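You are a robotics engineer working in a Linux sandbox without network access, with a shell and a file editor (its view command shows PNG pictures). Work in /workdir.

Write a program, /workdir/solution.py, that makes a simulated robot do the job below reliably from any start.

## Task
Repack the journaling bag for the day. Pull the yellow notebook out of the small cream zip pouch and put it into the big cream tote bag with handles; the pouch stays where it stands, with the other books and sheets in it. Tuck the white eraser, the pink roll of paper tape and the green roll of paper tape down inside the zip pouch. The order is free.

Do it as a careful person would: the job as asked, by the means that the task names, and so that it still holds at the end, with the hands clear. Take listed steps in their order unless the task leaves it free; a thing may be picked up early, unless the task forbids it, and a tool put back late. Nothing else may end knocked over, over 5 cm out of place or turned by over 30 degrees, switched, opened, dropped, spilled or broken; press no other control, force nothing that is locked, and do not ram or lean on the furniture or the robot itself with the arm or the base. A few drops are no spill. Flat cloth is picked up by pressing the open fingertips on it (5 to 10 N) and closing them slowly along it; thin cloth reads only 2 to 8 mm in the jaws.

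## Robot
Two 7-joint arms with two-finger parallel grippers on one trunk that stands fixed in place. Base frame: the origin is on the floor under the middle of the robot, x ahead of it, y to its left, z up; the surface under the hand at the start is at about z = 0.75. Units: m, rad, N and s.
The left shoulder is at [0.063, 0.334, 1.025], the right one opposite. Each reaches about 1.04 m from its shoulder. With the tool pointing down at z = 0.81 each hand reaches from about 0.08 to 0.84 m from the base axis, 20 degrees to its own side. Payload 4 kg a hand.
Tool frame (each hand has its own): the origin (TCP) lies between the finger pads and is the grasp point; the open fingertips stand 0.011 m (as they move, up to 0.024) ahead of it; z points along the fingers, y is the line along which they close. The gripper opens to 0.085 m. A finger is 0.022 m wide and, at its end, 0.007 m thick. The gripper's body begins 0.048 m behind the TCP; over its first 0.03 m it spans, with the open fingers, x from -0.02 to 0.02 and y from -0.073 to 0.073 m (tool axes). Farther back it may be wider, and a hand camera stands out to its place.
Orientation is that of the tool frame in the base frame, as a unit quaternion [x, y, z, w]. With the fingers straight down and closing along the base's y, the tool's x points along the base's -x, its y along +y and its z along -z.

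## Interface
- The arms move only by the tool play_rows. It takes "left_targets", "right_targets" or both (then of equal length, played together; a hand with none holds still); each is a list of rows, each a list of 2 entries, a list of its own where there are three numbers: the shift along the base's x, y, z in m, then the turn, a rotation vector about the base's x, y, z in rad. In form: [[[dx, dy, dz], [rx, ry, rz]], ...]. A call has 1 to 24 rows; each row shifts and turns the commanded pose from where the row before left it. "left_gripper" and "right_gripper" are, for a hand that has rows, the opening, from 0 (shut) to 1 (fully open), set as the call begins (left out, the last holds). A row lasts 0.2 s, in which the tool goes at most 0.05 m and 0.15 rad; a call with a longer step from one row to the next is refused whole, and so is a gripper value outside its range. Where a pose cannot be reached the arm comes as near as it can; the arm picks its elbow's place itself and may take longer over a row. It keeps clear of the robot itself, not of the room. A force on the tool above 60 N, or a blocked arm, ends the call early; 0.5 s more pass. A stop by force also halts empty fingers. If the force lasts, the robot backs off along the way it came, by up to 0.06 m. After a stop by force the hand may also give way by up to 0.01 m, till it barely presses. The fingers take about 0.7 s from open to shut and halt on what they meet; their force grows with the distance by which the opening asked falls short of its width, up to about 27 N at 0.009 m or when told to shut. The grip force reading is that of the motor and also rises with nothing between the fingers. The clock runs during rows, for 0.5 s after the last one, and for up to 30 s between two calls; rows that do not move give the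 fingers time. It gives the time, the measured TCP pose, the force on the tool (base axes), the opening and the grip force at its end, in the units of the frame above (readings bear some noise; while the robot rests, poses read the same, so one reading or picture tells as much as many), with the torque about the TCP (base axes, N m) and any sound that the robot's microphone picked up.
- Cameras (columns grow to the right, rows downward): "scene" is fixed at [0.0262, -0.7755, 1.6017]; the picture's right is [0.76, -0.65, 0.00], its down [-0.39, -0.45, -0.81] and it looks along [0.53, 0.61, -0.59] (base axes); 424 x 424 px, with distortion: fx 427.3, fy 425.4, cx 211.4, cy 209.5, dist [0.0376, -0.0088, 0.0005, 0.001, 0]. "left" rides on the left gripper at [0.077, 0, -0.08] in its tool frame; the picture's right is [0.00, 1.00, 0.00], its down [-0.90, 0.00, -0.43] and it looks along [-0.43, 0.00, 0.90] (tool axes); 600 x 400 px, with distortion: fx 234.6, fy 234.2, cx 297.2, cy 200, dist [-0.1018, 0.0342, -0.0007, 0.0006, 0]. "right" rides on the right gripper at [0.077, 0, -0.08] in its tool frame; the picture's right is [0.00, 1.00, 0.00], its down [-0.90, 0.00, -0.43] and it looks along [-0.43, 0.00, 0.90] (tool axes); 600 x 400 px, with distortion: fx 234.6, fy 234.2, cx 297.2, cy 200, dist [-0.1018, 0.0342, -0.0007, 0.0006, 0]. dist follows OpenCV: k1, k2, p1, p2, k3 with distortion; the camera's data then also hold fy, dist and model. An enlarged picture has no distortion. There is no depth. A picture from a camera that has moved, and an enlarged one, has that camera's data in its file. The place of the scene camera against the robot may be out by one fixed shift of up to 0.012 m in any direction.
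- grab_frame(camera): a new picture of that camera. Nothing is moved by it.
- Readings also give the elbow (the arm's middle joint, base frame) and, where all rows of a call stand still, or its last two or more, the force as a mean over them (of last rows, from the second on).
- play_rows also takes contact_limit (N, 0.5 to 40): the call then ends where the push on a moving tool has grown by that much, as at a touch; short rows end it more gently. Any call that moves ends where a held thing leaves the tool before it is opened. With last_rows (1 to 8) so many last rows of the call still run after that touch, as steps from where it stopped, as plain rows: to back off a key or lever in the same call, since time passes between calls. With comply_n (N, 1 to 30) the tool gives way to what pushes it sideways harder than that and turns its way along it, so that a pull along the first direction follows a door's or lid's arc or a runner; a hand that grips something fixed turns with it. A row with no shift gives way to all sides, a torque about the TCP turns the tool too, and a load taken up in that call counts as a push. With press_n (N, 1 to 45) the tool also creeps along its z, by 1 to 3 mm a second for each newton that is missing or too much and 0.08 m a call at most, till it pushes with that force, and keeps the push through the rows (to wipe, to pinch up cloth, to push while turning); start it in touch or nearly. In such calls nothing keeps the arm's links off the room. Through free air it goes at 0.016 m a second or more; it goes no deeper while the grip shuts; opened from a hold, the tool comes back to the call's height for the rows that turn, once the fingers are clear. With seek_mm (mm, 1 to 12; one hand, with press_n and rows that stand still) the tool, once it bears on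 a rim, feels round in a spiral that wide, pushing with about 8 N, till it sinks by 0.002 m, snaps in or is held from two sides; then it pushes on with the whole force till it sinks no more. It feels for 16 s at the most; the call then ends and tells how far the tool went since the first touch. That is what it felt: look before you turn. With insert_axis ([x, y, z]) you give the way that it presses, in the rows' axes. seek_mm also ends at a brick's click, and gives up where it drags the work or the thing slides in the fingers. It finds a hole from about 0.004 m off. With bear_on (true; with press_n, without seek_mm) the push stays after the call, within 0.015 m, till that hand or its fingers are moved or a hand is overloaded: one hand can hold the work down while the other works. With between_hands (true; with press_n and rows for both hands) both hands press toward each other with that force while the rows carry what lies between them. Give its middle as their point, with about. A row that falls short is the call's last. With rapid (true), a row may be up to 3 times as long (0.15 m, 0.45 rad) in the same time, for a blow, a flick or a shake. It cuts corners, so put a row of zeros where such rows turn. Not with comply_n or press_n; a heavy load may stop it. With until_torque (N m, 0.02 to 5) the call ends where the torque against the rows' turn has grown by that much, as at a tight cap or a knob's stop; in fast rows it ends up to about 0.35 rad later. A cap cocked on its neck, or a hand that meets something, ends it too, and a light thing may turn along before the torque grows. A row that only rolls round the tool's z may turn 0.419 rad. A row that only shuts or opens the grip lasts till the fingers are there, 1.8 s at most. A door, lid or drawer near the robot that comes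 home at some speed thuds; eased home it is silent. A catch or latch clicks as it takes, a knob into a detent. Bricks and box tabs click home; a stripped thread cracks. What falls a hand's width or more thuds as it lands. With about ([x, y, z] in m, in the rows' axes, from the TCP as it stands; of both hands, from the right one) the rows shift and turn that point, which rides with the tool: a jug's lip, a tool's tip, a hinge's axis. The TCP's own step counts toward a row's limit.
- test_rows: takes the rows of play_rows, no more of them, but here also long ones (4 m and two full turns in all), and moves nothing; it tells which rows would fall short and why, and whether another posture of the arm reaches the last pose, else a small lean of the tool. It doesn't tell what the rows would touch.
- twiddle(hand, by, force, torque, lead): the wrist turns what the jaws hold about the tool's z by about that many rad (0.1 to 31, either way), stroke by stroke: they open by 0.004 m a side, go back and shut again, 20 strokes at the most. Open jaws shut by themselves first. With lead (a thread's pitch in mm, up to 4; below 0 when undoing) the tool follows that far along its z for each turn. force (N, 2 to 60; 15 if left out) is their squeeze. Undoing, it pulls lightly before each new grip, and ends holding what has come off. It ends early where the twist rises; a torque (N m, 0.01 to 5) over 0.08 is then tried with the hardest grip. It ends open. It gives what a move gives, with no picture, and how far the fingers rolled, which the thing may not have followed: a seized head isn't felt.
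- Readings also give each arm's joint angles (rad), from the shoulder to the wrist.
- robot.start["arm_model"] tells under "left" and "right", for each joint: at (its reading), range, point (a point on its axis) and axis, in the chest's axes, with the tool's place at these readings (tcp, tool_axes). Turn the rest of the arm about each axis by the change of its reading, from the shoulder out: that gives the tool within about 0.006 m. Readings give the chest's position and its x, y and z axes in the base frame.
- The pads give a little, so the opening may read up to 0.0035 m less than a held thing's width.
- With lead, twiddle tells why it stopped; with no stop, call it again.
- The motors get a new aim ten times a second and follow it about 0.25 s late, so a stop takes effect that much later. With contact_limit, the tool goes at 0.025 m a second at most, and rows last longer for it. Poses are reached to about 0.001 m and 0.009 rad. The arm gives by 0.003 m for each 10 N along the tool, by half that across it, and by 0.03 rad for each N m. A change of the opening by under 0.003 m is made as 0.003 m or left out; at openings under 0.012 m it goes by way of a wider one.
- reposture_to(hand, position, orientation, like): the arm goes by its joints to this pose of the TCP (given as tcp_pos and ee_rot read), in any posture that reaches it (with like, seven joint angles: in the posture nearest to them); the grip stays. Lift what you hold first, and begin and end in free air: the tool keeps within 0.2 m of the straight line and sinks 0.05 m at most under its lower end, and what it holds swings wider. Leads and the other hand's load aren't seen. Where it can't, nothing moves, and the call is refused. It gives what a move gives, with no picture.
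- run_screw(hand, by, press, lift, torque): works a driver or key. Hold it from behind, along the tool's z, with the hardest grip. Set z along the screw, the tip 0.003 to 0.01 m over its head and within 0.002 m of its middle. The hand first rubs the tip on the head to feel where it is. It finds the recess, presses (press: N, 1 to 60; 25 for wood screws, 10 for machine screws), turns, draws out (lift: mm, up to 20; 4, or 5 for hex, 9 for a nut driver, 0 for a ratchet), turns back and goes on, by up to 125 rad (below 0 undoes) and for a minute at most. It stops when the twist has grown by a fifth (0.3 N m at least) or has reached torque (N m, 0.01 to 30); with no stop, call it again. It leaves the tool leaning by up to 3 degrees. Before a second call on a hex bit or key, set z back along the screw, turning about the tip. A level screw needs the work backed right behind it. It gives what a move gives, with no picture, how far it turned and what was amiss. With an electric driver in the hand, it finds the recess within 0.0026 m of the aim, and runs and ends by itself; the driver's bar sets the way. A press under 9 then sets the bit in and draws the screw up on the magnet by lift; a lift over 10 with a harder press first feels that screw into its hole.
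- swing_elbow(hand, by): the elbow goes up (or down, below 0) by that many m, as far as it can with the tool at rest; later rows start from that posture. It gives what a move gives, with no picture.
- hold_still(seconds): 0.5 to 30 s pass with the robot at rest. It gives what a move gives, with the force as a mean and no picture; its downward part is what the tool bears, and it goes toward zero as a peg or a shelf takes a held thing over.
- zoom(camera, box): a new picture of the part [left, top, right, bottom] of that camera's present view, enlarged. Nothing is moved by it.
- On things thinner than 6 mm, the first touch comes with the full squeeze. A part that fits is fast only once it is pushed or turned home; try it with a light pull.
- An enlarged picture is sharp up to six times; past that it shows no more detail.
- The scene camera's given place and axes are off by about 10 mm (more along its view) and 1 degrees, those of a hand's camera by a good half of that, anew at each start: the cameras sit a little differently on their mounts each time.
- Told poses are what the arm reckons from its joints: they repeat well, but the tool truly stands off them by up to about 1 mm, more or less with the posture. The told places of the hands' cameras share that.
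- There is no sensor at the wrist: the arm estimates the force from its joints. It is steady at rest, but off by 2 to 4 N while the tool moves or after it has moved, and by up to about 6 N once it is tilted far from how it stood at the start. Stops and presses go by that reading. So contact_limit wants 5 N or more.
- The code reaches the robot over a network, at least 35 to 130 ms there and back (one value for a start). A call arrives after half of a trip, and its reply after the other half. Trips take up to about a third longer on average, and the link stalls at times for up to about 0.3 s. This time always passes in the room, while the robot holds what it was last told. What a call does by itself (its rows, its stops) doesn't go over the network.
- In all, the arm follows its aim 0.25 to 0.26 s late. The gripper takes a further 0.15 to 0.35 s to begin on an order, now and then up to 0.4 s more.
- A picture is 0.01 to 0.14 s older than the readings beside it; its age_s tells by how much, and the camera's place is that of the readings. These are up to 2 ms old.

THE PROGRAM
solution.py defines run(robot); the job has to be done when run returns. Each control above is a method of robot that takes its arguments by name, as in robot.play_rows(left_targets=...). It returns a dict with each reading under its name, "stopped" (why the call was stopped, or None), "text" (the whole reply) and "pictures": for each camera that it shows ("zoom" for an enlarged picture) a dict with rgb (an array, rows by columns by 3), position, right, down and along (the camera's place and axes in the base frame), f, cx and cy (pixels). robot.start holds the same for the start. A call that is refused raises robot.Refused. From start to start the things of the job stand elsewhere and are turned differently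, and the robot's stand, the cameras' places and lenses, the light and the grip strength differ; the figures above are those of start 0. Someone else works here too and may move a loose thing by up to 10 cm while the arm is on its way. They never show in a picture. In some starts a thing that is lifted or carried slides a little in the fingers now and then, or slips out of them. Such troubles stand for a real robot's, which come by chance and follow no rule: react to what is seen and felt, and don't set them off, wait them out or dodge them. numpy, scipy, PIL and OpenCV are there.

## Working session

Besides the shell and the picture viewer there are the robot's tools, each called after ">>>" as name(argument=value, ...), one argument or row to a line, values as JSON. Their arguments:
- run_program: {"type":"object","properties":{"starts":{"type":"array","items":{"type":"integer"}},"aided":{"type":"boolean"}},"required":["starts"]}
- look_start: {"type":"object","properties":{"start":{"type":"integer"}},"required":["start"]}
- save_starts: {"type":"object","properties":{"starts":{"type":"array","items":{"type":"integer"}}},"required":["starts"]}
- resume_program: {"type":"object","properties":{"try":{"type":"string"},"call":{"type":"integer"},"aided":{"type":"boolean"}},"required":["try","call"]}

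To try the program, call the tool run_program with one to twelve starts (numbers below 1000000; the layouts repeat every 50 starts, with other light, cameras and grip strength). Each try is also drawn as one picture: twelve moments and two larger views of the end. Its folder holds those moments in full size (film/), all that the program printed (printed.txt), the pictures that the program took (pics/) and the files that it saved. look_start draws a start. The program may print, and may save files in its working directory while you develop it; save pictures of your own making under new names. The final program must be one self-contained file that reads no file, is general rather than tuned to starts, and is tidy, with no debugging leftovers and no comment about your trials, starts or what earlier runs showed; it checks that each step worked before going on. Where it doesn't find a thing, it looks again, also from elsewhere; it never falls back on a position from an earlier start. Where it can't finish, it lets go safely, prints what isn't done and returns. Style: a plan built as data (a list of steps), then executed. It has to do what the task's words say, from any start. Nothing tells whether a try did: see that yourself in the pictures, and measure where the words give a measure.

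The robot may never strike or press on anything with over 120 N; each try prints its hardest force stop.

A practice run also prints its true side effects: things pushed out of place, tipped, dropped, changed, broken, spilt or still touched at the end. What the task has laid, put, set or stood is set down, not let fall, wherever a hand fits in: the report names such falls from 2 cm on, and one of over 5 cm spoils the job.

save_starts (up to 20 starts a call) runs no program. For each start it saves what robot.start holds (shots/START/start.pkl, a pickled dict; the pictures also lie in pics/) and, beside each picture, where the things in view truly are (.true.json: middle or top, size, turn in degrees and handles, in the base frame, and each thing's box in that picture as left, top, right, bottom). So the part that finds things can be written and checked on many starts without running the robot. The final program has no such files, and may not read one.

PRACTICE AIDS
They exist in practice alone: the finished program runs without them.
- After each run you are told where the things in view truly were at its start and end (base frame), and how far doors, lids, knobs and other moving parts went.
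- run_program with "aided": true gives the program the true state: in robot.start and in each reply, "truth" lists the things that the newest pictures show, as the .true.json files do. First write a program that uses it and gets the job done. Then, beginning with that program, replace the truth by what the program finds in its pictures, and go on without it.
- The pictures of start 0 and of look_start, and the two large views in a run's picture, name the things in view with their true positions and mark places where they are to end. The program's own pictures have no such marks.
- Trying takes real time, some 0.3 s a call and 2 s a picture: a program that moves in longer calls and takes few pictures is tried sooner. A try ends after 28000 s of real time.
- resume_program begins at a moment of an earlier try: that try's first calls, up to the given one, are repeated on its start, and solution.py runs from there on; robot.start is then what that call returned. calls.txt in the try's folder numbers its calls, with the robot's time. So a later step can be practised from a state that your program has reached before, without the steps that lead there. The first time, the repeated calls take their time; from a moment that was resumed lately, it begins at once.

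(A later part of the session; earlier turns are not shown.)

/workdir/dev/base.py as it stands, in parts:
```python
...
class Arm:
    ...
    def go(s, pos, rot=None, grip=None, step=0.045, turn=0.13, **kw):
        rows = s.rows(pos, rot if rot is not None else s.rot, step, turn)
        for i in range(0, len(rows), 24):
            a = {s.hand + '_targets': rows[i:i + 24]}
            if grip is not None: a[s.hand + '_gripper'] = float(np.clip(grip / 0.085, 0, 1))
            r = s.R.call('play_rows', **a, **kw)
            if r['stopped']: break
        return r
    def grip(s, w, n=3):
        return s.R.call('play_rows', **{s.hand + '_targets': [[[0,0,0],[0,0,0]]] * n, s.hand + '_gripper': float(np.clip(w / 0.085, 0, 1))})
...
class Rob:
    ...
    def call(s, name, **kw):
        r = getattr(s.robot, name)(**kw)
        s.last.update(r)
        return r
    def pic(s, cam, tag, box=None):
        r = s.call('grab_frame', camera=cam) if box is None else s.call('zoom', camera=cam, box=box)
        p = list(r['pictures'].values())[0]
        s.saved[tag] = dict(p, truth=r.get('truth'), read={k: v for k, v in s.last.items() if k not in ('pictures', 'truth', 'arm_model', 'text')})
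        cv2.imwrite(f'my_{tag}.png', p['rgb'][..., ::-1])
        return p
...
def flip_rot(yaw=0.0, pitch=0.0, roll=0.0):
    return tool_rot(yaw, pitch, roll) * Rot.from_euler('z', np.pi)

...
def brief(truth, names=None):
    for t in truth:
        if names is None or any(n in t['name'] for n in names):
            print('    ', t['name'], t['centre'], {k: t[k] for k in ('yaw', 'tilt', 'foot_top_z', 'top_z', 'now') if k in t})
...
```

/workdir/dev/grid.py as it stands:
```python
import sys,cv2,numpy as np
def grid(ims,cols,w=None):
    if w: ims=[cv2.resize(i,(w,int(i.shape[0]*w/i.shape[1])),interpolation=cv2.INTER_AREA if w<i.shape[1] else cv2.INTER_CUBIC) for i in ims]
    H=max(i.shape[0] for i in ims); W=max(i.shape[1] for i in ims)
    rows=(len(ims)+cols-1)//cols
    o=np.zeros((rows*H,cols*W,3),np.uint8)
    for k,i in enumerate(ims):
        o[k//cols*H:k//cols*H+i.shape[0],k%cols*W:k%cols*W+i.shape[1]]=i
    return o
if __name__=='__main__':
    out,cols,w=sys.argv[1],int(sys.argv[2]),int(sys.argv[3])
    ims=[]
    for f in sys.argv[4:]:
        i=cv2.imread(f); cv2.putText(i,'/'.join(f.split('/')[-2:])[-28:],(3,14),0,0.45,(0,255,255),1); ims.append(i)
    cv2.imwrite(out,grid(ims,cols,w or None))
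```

>>> resume_program(
  try="runs/010_start0",
  call=78,
  aided=true,
)

```text
start 0: the program ran to its end; ended at 126 s after 23 calls; force stops 0; side effects: none; picture: runs/013_start0/film.png
truly, at the start (base frame, m): yellow notebook middle [0.677, -0.456, 0.808], turned 82.0 degrees; canvas tote bag middle [0.968, -0.276, 0.834]; eraser middle [0.296, -0.218, 0.756], turned -161.0 degrees; canvas zip pouch middle [0.671, -0.455, 0.808]; washi tape roll middle [0.48, -0.378, 0.757], turned 70.0 degrees; washi tape roll middle [0.452, -0.069, 0.757], turned -22.0 degrees
truly, at the end (base frame, m): yellow notebook middle [0.917, -0.266, 0.808], turned -180.0 degrees; canvas tote bag middle [0.967, -0.276, 0.834]; eraser middle [0.296, -0.218, 0.756], turned -161.0 degrees; canvas zip pouch middle [0.671, -0.455, 0.808]; washi tape roll middle [0.664, -0.453, 0.772], turned 175.0 degrees; washi tape roll middle [0.452, -0.069, 0.757], turned -22.0 degrees; pouch zip slider middle [0.764, -0.465, 0.875], turned 168.0 degrees; zip pull middle [0.76, -0.476, 0.869], turned to 25.0 degrees (shut 0.0, open 25.0); key ring middle [0.76, -0.486, 0.854], turned to -27.7 degrees (shut 0.0, open 120.0); lobster clasp middle [0.761, -0.493, 0.832], turned to -16.8 degrees (shut 0.0, open 110.0); kraft card middle [0.666, -0.484, 0.807], its own corners [[0.621, -0.477, 0.751], [0.711, -0.489, 0.751], [0.711, -0.489, 0.863], [0.622, -0.478, 0.863]], 12% lying open; sticker sheet middle [0.663, -0.48, 0.807], its own corners [[0.605, -0.473, 0.751], [0.72, -0.489, 0.751], [0.72, -0.485, 0.862], [0.606, -0.47, 0.862]], 10% lying open; sticker sheet middle [0.663, -0.478, 0.805], its own corners [[0.602, -0.471, 0.751], [0.723, -0.487, 0.751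], [0.723, -0.485, 0.859], [0.603, -0.469, 0.859]], 10% lying open; grey notebook cover middle [0.671, -0.462, 0.803], turned to -0.0 degrees (shut 0.0, open 180.0); white memo book cover middle [0.68, -0.434, 0.804], turned to -0.0 degrees (shut 0.0, open 180.0); white memo book middle [0.679, -0.441, 0.803], turned -97.0 degrees
truly, parts that move: zip pull turns from 0 (shut) to 25 (open) degrees: 25 at the start, 25 to 25 on the way, 25 at the end; key ring turns from 0 (shut) to 120 (open) degrees: -28.1 at the start, -28.1 to -27.7 on the way, -27.7 at the end; lobster clasp turns from 0 (shut) to 110 (open) degrees: -17.4 at the start, -17.4 to -16.8 on the way, -16.8 at the end; grey notebook cover turns from 0 (shut) to 180 (open) degrees: 0 at the start, 0 to 0 on the way, -0 at the end; white memo book cover turns from 0 (shut) to 180 (open) degrees: -0 at the start, -0 to -0 on the way, -0 at the end; black sticker album cover turns from 0 (shut) to 180 (open) degrees: -0 at the start, -0 to -0 on the way, -0 at the end; swivel eye turns from 0 (shut) to 175 (open) degrees: 34.9 at the start, 34.9 to 35 on the way, 35 at the end
pre right t 102.7 pos [0.478, -0.3912, 1.0743] F [1.9, -0.5, -1.0] T [0.18, -0.03, 0.23] w 0.0296 gf 0.0 stop None
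[-1.002, 0.532, -0.536, 1.499, -0.555, 1.508, 2.019]
down right t 106.7 pos [0.4779, -0.3906, 0.7736] F [1.8, -1.2, 2.8] T [-0.09, 0.16, 0.29] w 0.0608 gf 0.1 stop None
grip right t 108.8 pos [0.4779, -0.3903, 0.7746] F [2.5, -0.9, 1.9] T [-0.03, 0.19, 0.38] w 0.0412 gf 26.3 stop None
[-4.97283690e-03 -8.65810964e-05  2.05760394e-02]
c right t 110.4 pos [0.4775, -0.3904, 0.9734] F [0.5, -1.5, 0.5] T [-0.01, -0.21, 0.29] w 0.0412 gf 26.6 stop None
     washi tape roll [0.48, -0.378, 0.957] {'yaw': 70.0, 'tilt': 1, 'foot_top_z': [0.949, 0.965]}
["right joints allow a turn about the tool's z of: [4.887, -1.92]"]
d right t 113.7 pos [0.6685, -0.4342, 0.9892] F [-2.0, 0.5, 0.1] T [0.23, -0.28, 0.28] w 0.0412 gf 27.0 stop None
     washi tape roll [0.666, -0.451, 0.976] {'yaw': -3.0, 'tilt': 89, 'foot_top_z': [0.952, 1.001]}
["right joints allow a turn about the tool's z of: [4.887, -2.094]"]
e right t 115.3 pos [0.667, -0.4352, 0.8966] F [-1.2, -0.7, 0.3] T [0.28, -0.04, 0.35] w 0.0412 gf 26.8 stop None
     washi tape roll [0.665, -0.452, 0.884] {'yaw': -7.0, 'tilt': 90, 'foot_top_z': [0.86, 0.909]}
f right t 118.7 pos [0.667, -0.4358, 0.8784] F [-1.4, 0.8, 1.3] T [0.29, -0.14, 0.17] w 0.0412 gf 27.2 stop stopped in row 13 (right hand): the force on the tool changed by as much as was asked; the commanded pose now lies on the row's line, as far along as the tool got
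     washi tape roll [0.665, -0.453, 0.866] {'yaw': -5.0, 'tilt': 90, 'foot_top_z': [0.842, 0.891]}
["right joints allow a turn about the tool's z of: [4.887, -2.094]"]
g right t 120.9 pos [0.667, -0.4358, 0.8784] F [-1.2, 0.8, 0.5] T [0.29, -0.18, 0.18] w 0.0524 gf 0.1 stop None
     washi tape roll [0.663, -0.453, 0.771] {'yaw': 173.0, 'tilt': 90, 'foot_top_z': [0.747, 0.796]}
h right t 122.2 pos [0.6667, -0.4353, 0.9781] F [-1.6, -0.5, 0.1] T [0.42, -0.33, 0.21] w 0.0524 gf 0.1 stop None
     washi tape roll [0.664, -0.453, 0.772] {'yaw': 175.0, 'tilt': 90, 'foot_top_z': [0.747, 0.796]}
     washi tape roll [0.664, -0.453, 0.772] {'yaw': 175.0, 'tilt': 90, 'foot_top_z': [0.747, 0.796]}
     washi tape roll [0.452, -0.069, 0.757] {'yaw': -22.0, 'tilt': 0, 'foot_top_z': [0.75, 0.765]}
```

```bash
cd /workdir; d=$(ls -d runs/* | tail -1); echo $d; cat $d/calls.txt | tail -12; python3 dev/grid.py v/a.png 4 400 $d/my_{a,b,e,eh,f,fh,g,j}.png
```

```text
runs/013_start0
90 115.3 s play_rows
91 115.4 s zoom
92 115.4 s grab_frame
93 118.7 s play_rows
94 118.7 s zoom
95 118.8 s grab_frame
96 120.9 s play_rows
97 121.0 s zoom
98 122.2 s play_rows
99 122.2 s zoom
100 125.3 s play_rows
101 125.5 s zoom
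```

View /workdir/v/a.png

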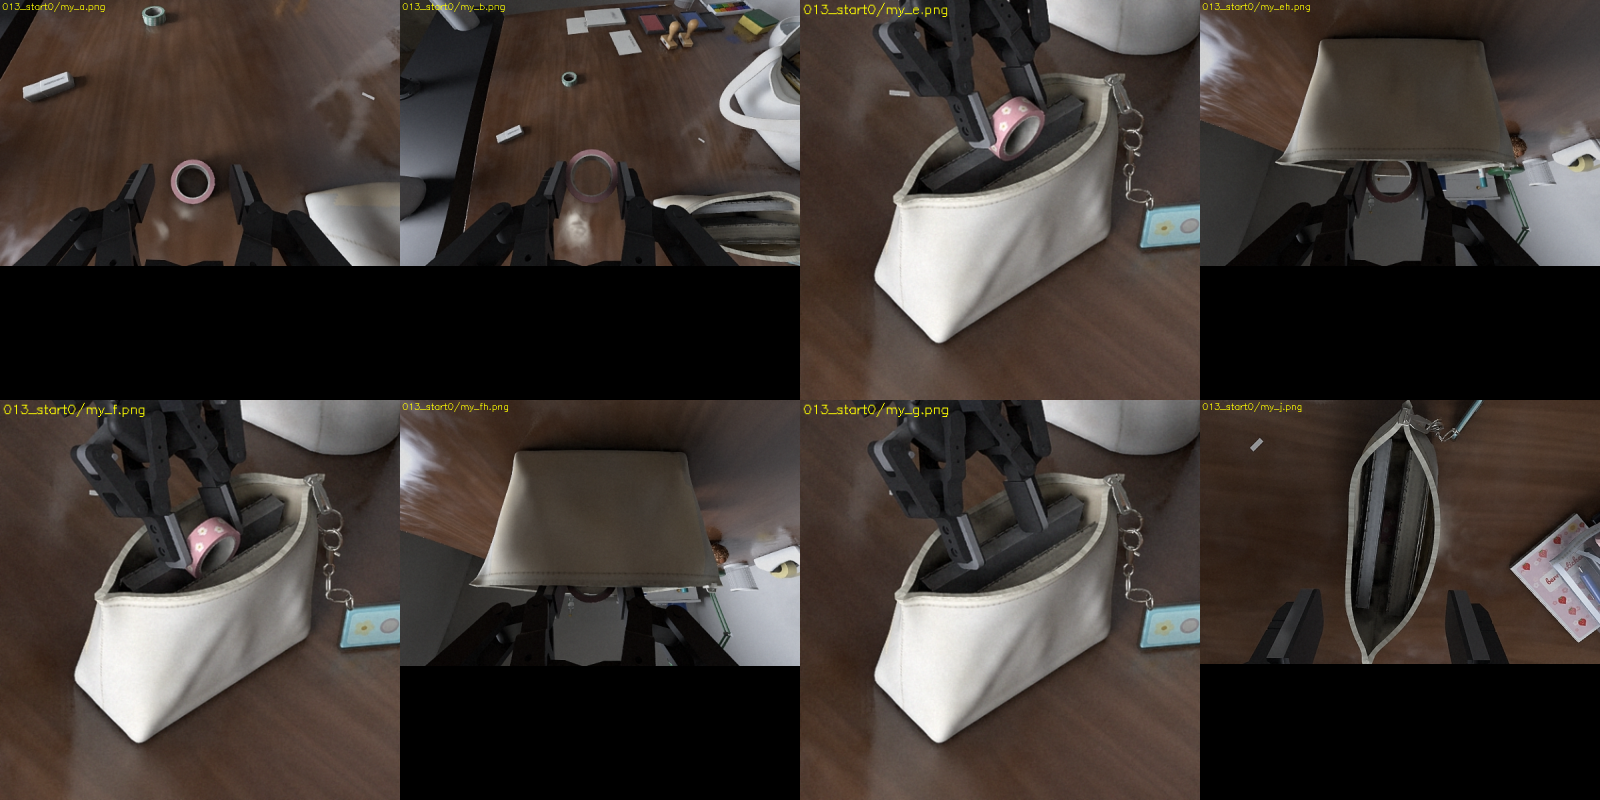

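```bash
cd /workdir; grep -n "" runs/009_start0/calls.txt | sed -n 44,56p; cat > dev/e8.py <<'E'
def run(robot):
    R = Rob(robot); A = R.right
    A.grip(0.03, 5)
    A.go(A.pos + [-0.05, 0, 0.12], step=0.02)
    R.pic('scene', 'a', [270, 130, 410, 270]); brief(R.saved['a']['truth'], ['yellow'])
E
cat dev/base.py dev/e8.py > solution.py
```

```text
44:44 62.9 s play_rows
45:45 66.4 s play_rows
46:46 69.2 s play_rows
47:47 69.2 s zoom
48:48 71.4 s play_rows
49:49 71.4 s zoom
50:50 71.5 s grab_frame
51:51 73.2 s play_rows
52:52 73.2 s zoom
53:53 74.6 s play_rows
54:54 74.7 s zoom
55:55 76.0 s play_rows
56:56 76.1 s zoom
```

>>> resume_program(
  try="runs/009_start0",
  call=54,
  aided=true,
)

```text
start 0: the program ran to its end; ended at 79 s after 3 calls; force stops 0; side effects: yellow notebook was dropped, not set down; yellow notebook was let fall 8 cm into its place; picture: runs/014_start0/film.png
truly, at the start (base frame, m): yellow notebook middle [0.677, -0.456, 0.808], turned 82.0 degrees; canvas tote bag middle [0.968, -0.276, 0.834]; eraser middle [0.296, -0.218, 0.756], turned -161.0 degrees; canvas zip pouch middle [0.671, -0.455, 0.808]; washi tape roll middle [0.48, -0.378, 0.757], turned 70.0 degrees; washi tape roll middle [0.452, -0.069, 0.757], turned -22.0 degrees
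truly, at the end (base frame, m): yellow notebook middle [0.92, -0.27, 0.808], turned 12.0 degrees; canvas tote bag middle [0.967, -0.276, 0.834]; eraser middle [0.296, -0.218, 0.756], turned -161.0 degrees; canvas zip pouch middle [0.671, -0.455, 0.808]; washi tape roll middle [0.48, -0.378, 0.757], turned 70.0 degrees; washi tape roll middle [0.452, -0.069, 0.757], turned -22.0 degrees; flowered planner strap middle [0.962, -0.27, 0.878], turned to -0.0 degrees (shut 0.0, open 90.0); yellow notebook cover middle [0.927, -0.27, 0.807], turned to -0.0 degrees (shut 0.0, open 180.0); flowered planner cover middle [0.958, -0.27, 0.821], turned to 0.0 degrees (shut 0.0, open 180.0); black journal cover middle [0.929, -0.245, 0.807], turned to -0.0 degrees (shut 0.0, open 180.0); zip pull middle [0.761, -0.476, 0.869], turned to 25.0 degrees (shut 0.0, open 25.0); black journal middle [0.939, -0.245, 0.805], turned -4.0 degrees; flowered planner middle [0.976, -0.27, 0.819], turned 179.0 degrees; paper scrap middle [0.749, -0.304, 0.75], its own corners [[0.742, -0.3, 0.75], [0.752, -0.312, 0.75], [0.756, -0.308, 0.75], [0.746, -0.296, 0.75]], 100% lying open; lobster clasp middle [0.761, -0.494, 0.832], turned to -17.4 degrees (shut 0.0, open 110.0); white memo book cover middle [0.68, -0.434, 0.804], turned to -0.0 degrees (shut 0.0, open 180.0)
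truly, parts that move: yellow notebook cover turns from 0 (shut) to 180 (open) degrees: -0 at the start, -0 to -0 on the way, -0 at the end; zip pull turns from 0 (shut) to 25 (open) degrees: 25 at the start, 25 to 25 on the way, 25 at the end; key ring turns from 0 (shut) to 120 (open) degrees: -28.1 at the start, -28.1 to -28.1 on the way, -28.1 at the end; lobster clasp turns from 0 (shut) to 110 (open) degrees: -17.4 at the start, -17.4 to -17.4 on the way, -17.4 at the end; grey notebook cover turns from 0 (shut) to 180 (open) degrees: 0 at the start, 0 to 0 on the way, 0 at the end; black sticker album cover turns from 0 (shut) to 180 (open) degrees: -0 at the start, -0 to -0 on the way, -0 at the end; flowered planner strap turns from 0 (shut) to 90 (open) degrees: -0 at the start, -0 to -0 on the way, -0 at the end; flowered planner cover turns from 0 (shut) to 180 (open) degrees: 0 at the start, 0 to 0 on the way, 0 at the end
     yellow notebook [0.92, -0.27, 0.808] {'yaw': 12.0, 'tilt': 90, 'foot_top_z': [0.751, 0.865]}
     yellow notebook cover [0.927, -0.27, 0.807] {'now': -0.0}
```

```bash
cd /workdir; cat > dev/e9.py <<'E'
def run(robot):
    R = Rob(robot); A = R.right
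    be = np.radians(50); yaw = np.radians(-7.6)
    inhand = np.array([-0.005, 0, 0.0206])
    pick = flip_rot(0, be)
    lead = inhand + pick.inv().apply([0.021, 0, -0.0075])
    v = np.array([-np.sin(yaw), np.cos(yaw), 0])
    S = np.array([0.665, -0.4522, 0.855])
    def pose(lv, lz, ga):
        rot = flip_rot(yaw + np.pi / 2, be - np.pi / 2 + np.radians(ga))
        return S + v * lv * 1e-3 + [0, 0, lz * 1e-3] - rot.apply(lead), rot
    def path(pts, **kw):
        p, r = A.pos, A.rot; rows = []
        for (a, b, n) in pts:
            rows += [[((a - p) / n).tolist(), ((b * r.inv()).as_rotvec() / n).tolist()]] * n; p, r = a, b
        return R.call('play_rows', right_targets=rows, **kw)
    def tell(tag):
        e = A.pos + A.rot.apply(lead) - S
        print(tag, 'lead v %.1f z %.1f' % (e @ v * 1e3, e[2] * 1e3), 'F', A.force, 'stop', bool(R.last['stopped']), 'w', A.width)
    def truth(tag):
        R.pic('scene', tag, [300, 265, 370, 335])
        print('   ', [(t['name'][:5], t['centre'], t.get('tilt')) for t in R.saved[tag]['truth'] if t['name'] in ('washi tape roll', 'white memo book', 'grey notebook', 'canvas zip pouch') and t['centre'][0] > 0.6])
    for d in [-1.5, 1.5]:
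        A.go(*pose(-7.5 + d, 6, 0), step=0.01)
        path([(*pose(-7.5 + d, -15, 0), 12)], contact_limit=5); tell('straight %g' % d)
        A.go(A.pos + [0, 0, 0.02], step=0.01)
    truth('s')
    for d in [0, 1.5, -1.5, 3, -3]:
        A.go(*pose(-3.5 + d, 5, 20), step=0.01)
        path([(*pose(-3.5 + d, -3.0, 20), 4), (*pose(-9.5 + d, -3.5, 12), 4), (*pose(-10 + d, -7, 5), 3), (*pose(-7.5 + d, -9, 0), 2), (*pose(-7.5 + d, -15, 0), 4)], contact_limit=5); tell('edge %g' % d)
        truth('e%g' % d)
        A.go(A.pos + [0, 0, 0.025], step=0.01)
    truth('z')
E
cat dev/base.py dev/e9.py > solution.py
```

```text
(no output)
```

>>> resume_program(
  try="runs/013_start0",
  call=92,
  aided=true,
)

```text
start 0: the program ran to its end; ended at 153 s after 28 calls; force stops 0; side effects: washi pink is still touched; picture: runs/015_start0/film.png
truly, at the start (base frame, m): yellow notebook middle [0.677, -0.456, 0.808], turned 82.0 degrees; canvas tote bag middle [0.968, -0.276, 0.834]; eraser middle [0.296, -0.218, 0.756], turned -161.0 degrees; canvas zip pouch middle [0.671, -0.455, 0.808]; washi tape roll middle [0.48, -0.378, 0.757], turned 70.0 degrees; washi tape roll middle [0.452, -0.069, 0.757], turned -22.0 degrees
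truly, at the end (base frame, m): yellow notebook middle [0.917, -0.266, 0.808], turned -180.0 degrees; canvas tote bag middle [0.967, -0.276, 0.834]; eraser middle [0.296, -0.218, 0.756], turned -161.0 degrees; canvas zip pouch middle [0.671, -0.456, 0.808]; washi tape roll middle [0.665, -0.456, 0.891], turned -6.0 degrees; washi tape roll middle [0.452, -0.069, 0.757], turned -22.0 degrees; white memo book cover middle [0.679, -0.435, 0.804], turned to -0.0 degrees (shut 0.0, open 180.0); white memo book middle [0.678, -0.442, 0.803], turned -99.0 degrees; grey notebook cover middle [0.671, -0.462, 0.803], turned to 0.0 degrees (shut 0.0, open 180.0); pouch zip slider middle [0.765, -0.466, 0.874], turned 168.0 degrees; black sticker album cover middle [0.679, -0.429, 0.8], turned to -0.0 degrees (shut 0.0, open 180.0); sticker sheet middle [0.663, -0.48, 0.807], its own corners [[0.605, -0.473, 0.751], [0.72, -0.489, 0.751], [0.72, -0.486, 0.862], [0.605, -0.47, 0.862]], 9% lying open; grey notebook middle [0.67, -0.47, 0.802], turned 83.0 degrees; kraft card middle [0.666, -0.484, 0.807], its own corners [[0.621, -0.477, 0.751], [0.711, -0.489, 0.751], [0.711, -0.489, 0.863], [0.622, -0.478, 0.863]], 12% lying open; zip pull middle [0.761, -0.477, 0.868], turned to 25.0 degrees (shut 0.0, open 25.0); key ring middle [0.761, -0.486, 0.853], turned to -20.3 degrees (shut 0.0, open 120.0)
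truly, parts that move: zip pull turns from 0 (shut) to 25 (open) degrees: 25 at the start, 25 to 25 on the way, 25 at the end; key ring turns from 0 (shut) to 120 (open) degrees: -28.1 at the start, -28.1 to -19.1 on the way, -20.3 at the end; lobster clasp turns from 0 (shut) to 110 (open) degrees: -17.4 at the start, -17.4 to -10.6 on the way, -10.6 at the end; grey notebook cover turns from 0 (shut) to 180 (open) degrees: 0 at the start, 0 to 0 on the way, 0 at the end; white memo book cover turns from 0 (shut) to 180 (open) degrees: -0 at the start, -0 to -0 on the way, -0 at the end; black sticker album cover turns from 0 (shut) to 180 (open) degrees: -0 at the start, -0 to -0 on the way, -0 at the end; acrylic charm turns from 0 (shut) to 120 (open) degrees: -84.7 at the start, -85.3 to -84.7 on the way, -85.3 at the end; pink sticker book cover turns from 0 (shut) to 180 (open) degrees: -0 at the start, -0 to -0 on the way, -0 at the end
straight -1.5 lead v -9.3 z -1.9 F [-1.6 -0.3  1.8] stop True w 0.0412
straight 1.5 lead v -6.1 z -0.9 F [-1.8 -1.1  2. ] stop True w 0.0412
    [('canva', [0.671, -0.455, 0.808], None), ('washi', [0.666, -0.451, 0.896], 90), ('white', [0.679, -0.441, 0.803], 90), ('grey ', [0.67, -0.47, 0.802], 91)]
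edge 0 lead v -7.4 z -10.5 F [-0.5 -0.9  1.4] stop True w 0.0412
    [('canva', [0.672, -0.455, 0.808], None), ('washi', [0.666, -0.452, 0.866], 90), ('white', [0.679, -0.441, 0.803], 90), ('grey ', [0.67, -0.47, 0.802], 90)]
edge 1.5 lead v -7.5 z -10.2 F [0.  0.4 1.4] stop True w 0.0412
    [('canva', [0.672, -0.455, 0.808], None), ('washi', [0.666, -0.452, 0.866], 90), ('white', [0.679, -0.441, 0.803], 90), ('grey ', [0.67, -0.47, 0.802], 91)]
edge -1.5 lead v -10.7 z -3.3 F [-1.4  0.6  0.1] stop True w 0.0412
    [('canva', [0.671, -0.456, 0.808], None), ('washi', [0.665, -0.458, 0.874], 83), ('white', [0.678, -0.442, 0.803], 90), ('grey ', [0.67, -0.472, 0.802], 89)]
edge 3 lead v -8.0 z -3.2 F [-1.9 -0.7  0. ] stop True w 0.0412
    [('canva', [0.671, -0.455, 0.808], None), ('washi', [0.665, -0.456, 0.874], 82), ('white', [0.679, -0.441, 0.803], 90), ('grey ', [0.67, -0.47, 0.802], 90)]
edge -3 lead v -11.4 z -10.3 F [-1.2  0.8  1.5] stop True w 0.0412
    [('canva', [0.671, -0.456, 0.808], None), ('washi', [0.666, -0.456, 0.866], 89), ('white', [0.678, -0.443, 0.803], 89), ('grey ', [0.67, -0.472, 0.803], 89)]
    [('canva', [0.671, -0.456, 0.808], None), ('washi', [0.665, -0.456, 0.891], 90), ('white', [0.678, -0.442, 0.803], 90), ('grey ', [0.67, -0.47, 0.802], 90)]
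```

```bash
cd /workdir; d=$(ls -d runs/* | tail -1); echo $d; python3 dev/grid.py v/a.png 4 300 $d/my_*.png
```

```text
runs/015_start0
```

View /workdir/v/a.png

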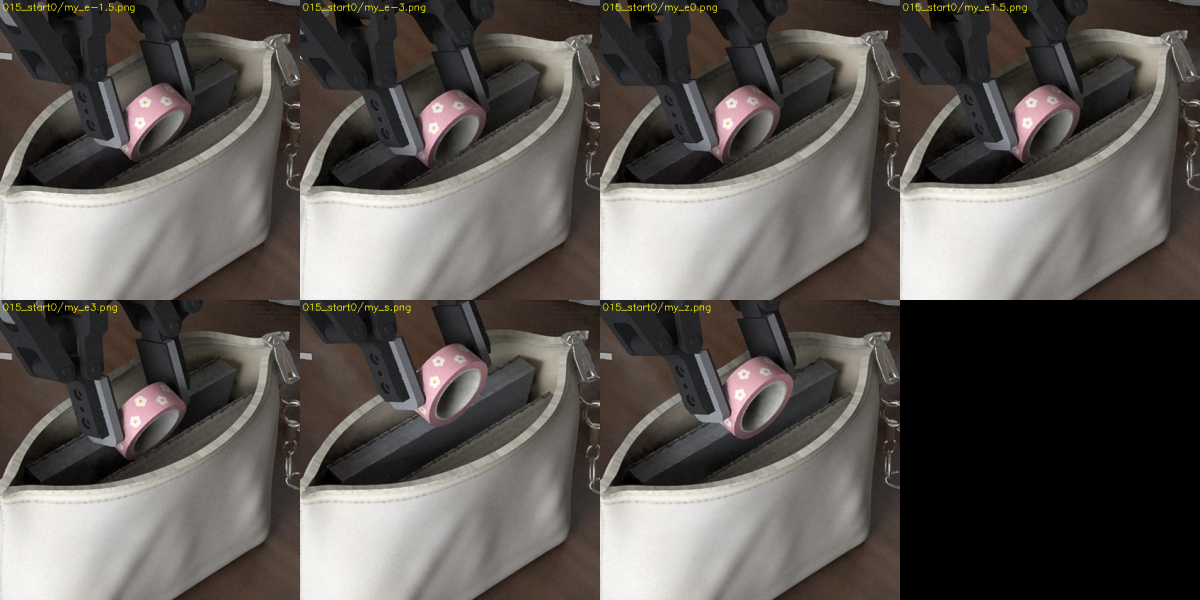

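```bash
cd /workdir; ls; ls dev; cat dev/base.py; cat dev/geo.py
```

```text
dev
pics
runs
shots
solution.py
start0
v
base.py
e1.py
e2.py
e3.py
e4.py
e5.py
e6.py
e7.py
e8.py
e9.py
geo.py
grid.py
lay.py
mont.py
t1.py
t2.py
t3.py
t4.py
import pickle, json, os
import numpy as np, cv2
from scipy.spatial.transform import Rotation as Rot

def tool_rot(yaw=0.0, pitch=0.0, roll=0.0):
    """fingers down, camera toward the robot; pitch leans the fingers forward (+x), roll about heading"""
    base = Rot.from_quat([0, 1, 0, 0])
    return Rot.from_euler('z', yaw) * Rot.from_euler('y', -pitch) * Rot.from_euler('x', roll) * base

class Arm:
    def __init__(s, R, hand):
        s.R, s.hand = R, hand
    @property
    def pos(s): return np.array(s.R.last[s.hand + '_tcp_pos'])
    @property
    def rot(s): return Rot.from_quat(s.R.last[s.hand + '_ee_rot'])
    @property
    def force(s): return np.array(s.R.last[s.hand + '_wrist_force'])
    @property
    def width(s): return s.R.last[s.hand + '_grip_width']
    def rows(s, pos, rot, step=0.045, turn=0.13):
        d = np.array(pos) - s.pos
        r = (rot * s.rot.inv()).as_rotvec()
        n = max(1, int(np.ceil(max(np.linalg.norm(d) / step, np.linalg.norm(r) / turn))))
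        return [[(d / n).tolist(), (r / n).tolist()]] * n
    def go(s, pos, rot=None, grip=None, step=0.045, turn=0.13, **kw):
        rows = s.rows(pos, rot if rot is not None else s.rot, step, turn)
        for i in range(0, len(rows), 24):
            a = {s.hand + '_targets': rows[i:i + 24]}
            if grip is not None: a[s.hand + '_gripper'] = float(np.clip(grip / 0.085, 0, 1))
            r = s.R.call('play_rows', **a, **kw)
            if r['stopped']: break
        return r
    def grip(s, w, n=3):
        return s.R.call('play_rows', **{s.hand + '_targets': [[[0,0,0],[0,0,0]]] * n, s.hand + '_gripper': float(np.clip(w / 0.085, 0, 1))})
    def say(s, tag=''):
        l = s.R.last; h = s.hand
        print(tag, h, 't', l['time'], 'pos', l[h+'_tcp_pos'], 'F', l[h+'_wrist_force'], 'T', l[h+'_wrist_torque'], 'w', l[h+'_grip_width'], 'gf', l[h+'_grasp_force'], 'stop', l['stopped'])

class Rob:
    def __init__(s, robot):
        s.robot = robot; s.last = dict(robot.start); s.saved = {}
        s.left, s.right = Arm(s, 'left'), Arm(s, 'right')
    def call(s, name, **kw):
        r = getattr(s.robot, name)(**kw)
        s.last.update(r)
        return r
    def pic(s, cam, tag, box=None):
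        r = s.call('grab_frame', camera=cam) if box is None else s.call('zoom', camera=cam, box=box)
        p = list(r['pictures'].values())[0]
        s.saved[tag] = dict(p, truth=r.get('truth'), read={k: v for k, v in s.last.items() if k not in ('pictures', 'truth', 'arm_model', 'text')})
        cv2.imwrite(f'my_{tag}.png', p['rgb'][..., ::-1])
        return p
    def dump(s):
        pickle.dump(s.saved, open('saved.pkl', 'wb'))

def thing(truth, name):
    if isinstance(truth, dict): truth = truth['things']
    return [t for t in truth if t['name'] == name]

class Chain:
    def __init__(s, start, hand):
        m = start['arm_model'][hand]
        s.at = np.array(m['at']); s.rng = np.array(m['range']); s.pt = np.array(m['point']); s.ax = np.array(m['axis'], float)
        s.ax /= np.linalg.norm(s.ax, axis=1)[:, None]
        s.tcp = np.array(m['tcp']); s.R0 = Rot.from_matrix(np.array(m['tool_axes']).T).as_matrix()
        s.o = np.array(start['chest position'])
    def fk(s, q):
        R = np.eye(3); t = np.zeros(3); P = []; A = []
        for i in range(7):
            P.append(R @ s.pt[i] + t); A.append(R @ s.ax[i])
            Ri = Rot.from_rotvec(s.ax[i] * (q[i] - s.at[i])).as_matrix()
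            t = t + R @ (s.pt[i] - Ri @ s.pt[i]); R = R @ Ri
        return R @ s.tcp + t + s.o, R @ s.R0, np.array(P) + s.o, np.array(A)
    def ik(s, pos, rot, q0, pref=None, it=80):
        q = np.array(q0, float); Rt = rot.as_matrix()
        for k in range(it):
            p, R, P, A = s.fk(q)
            e = np.r_[pos - p, 0.3 * Rot.from_matrix(Rt @ R.T).as_rotvec()]
            J = np.vstack([np.cross(A, p - P).T, 0.3 * A.T])
            Ji = J.T @ np.linalg.inv(J @ J.T + 1e-4 * np.eye(6))
            dq = Ji @ e
            if pref is not None and k < it - 15: dq += 0.2 * (np.eye(7) - Ji @ J) @ (pref - q)
            dq *= min(1, 0.3 / (np.abs(dq).max() + 1e-9))
            q = np.clip(q + dq, s.rng[:, 0] + 0.02, s.rng[:, 1] - 0.02)
        return q, np.linalg.norm(e)

def flip_rot(yaw=0.0, pitch=0.0, roll=0.0):
    return tool_rot(yaw, pitch, roll) * Rot.from_euler('z', np.pi)

PREF = np.array([0, 0.5, 0, 1.2, 0, 1.2, 0])
def repost(R, hand, pos, rot, seed=None):
    C = Chain(R.robot.start if 'arm_model' in R.robot.start else pickle.load(open('/workdir/shots/0/start.pkl', 'rb')), hand)
    q, e = C.ik(np.array(pos), rot, PREF if seed is None else seed, PREF if seed is None else seed)
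    return R.call('reposture_to', hand=hand, position=list(map(float, pos)), orientation=rot.as_quat().tolist(), like=q.tolist())
def brief(truth, names=None):
    for t in truth:
        if names is None or any(n in t['name'] for n in names):
            print('    ', t['name'], t['centre'], {k: t[k] for k in ('yaw', 'tilt', 'foot_top_z', 'top_z', 'now') if k in t})
def notes(r):
    return [l for l in r['text'].split('\n') if ':' not in l[:24] or 'reach' in l]
import numpy as np, cv2, pickle
def proj(p, X):
    d = np.asarray(X, float) - p['position']
    z = d @ p['along']; x = d @ p['right'] / z; y = d @ p['down'] / z
    if p.get('dist') is not None:
        k1, k2, p1, p2, k3 = p['dist']; r = x * x + y * y; s = 1 + r * (k1 + r * (k2 + r * k3))
        x, y = x * s + 2 * p1 * x * y + p2 * (r + 2 * x * x), y * s + p1 * (r + 2 * y * y) + 2 * p2 * x * y
    return np.stack([p['cx'] + p['f'] * x, p['cy'] + p.get('fy', p['f']) * y], -1)
def ray(p, uv):
    uv = np.asarray(uv, float)
    K = np.array([[p['f'], 0, p['cx']], [0, p.get('fy', p['f']), p['cy']], [0, 0, 1]])
    n = cv2.undistortPoints(uv.reshape(-1, 1, 2), K, p.get('dist')).reshape(uv.shape)
    return n[..., :1] * p['right'] + n[..., 1:] * p['down'] + p['along']
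def atz(p, uv, z):
    d = ray(p, uv); return p['position'] + d * ((z - p['position'][2]) / d[..., 2:])
def ortho(p, x0, x1, y0, y1, z, res):
    xs = np.arange(x1, x0, -res); ys = np.arange(y1, y0, -res)
    X = np.stack(np.broadcast_arrays(xs[:, None], ys[None], z), -1)
    uv = proj(p, X).astype(np.float32)
    return cv2.remap(p['rgb'], uv[..., 0], uv[..., 1], cv2.INTER_LINEAR)
```

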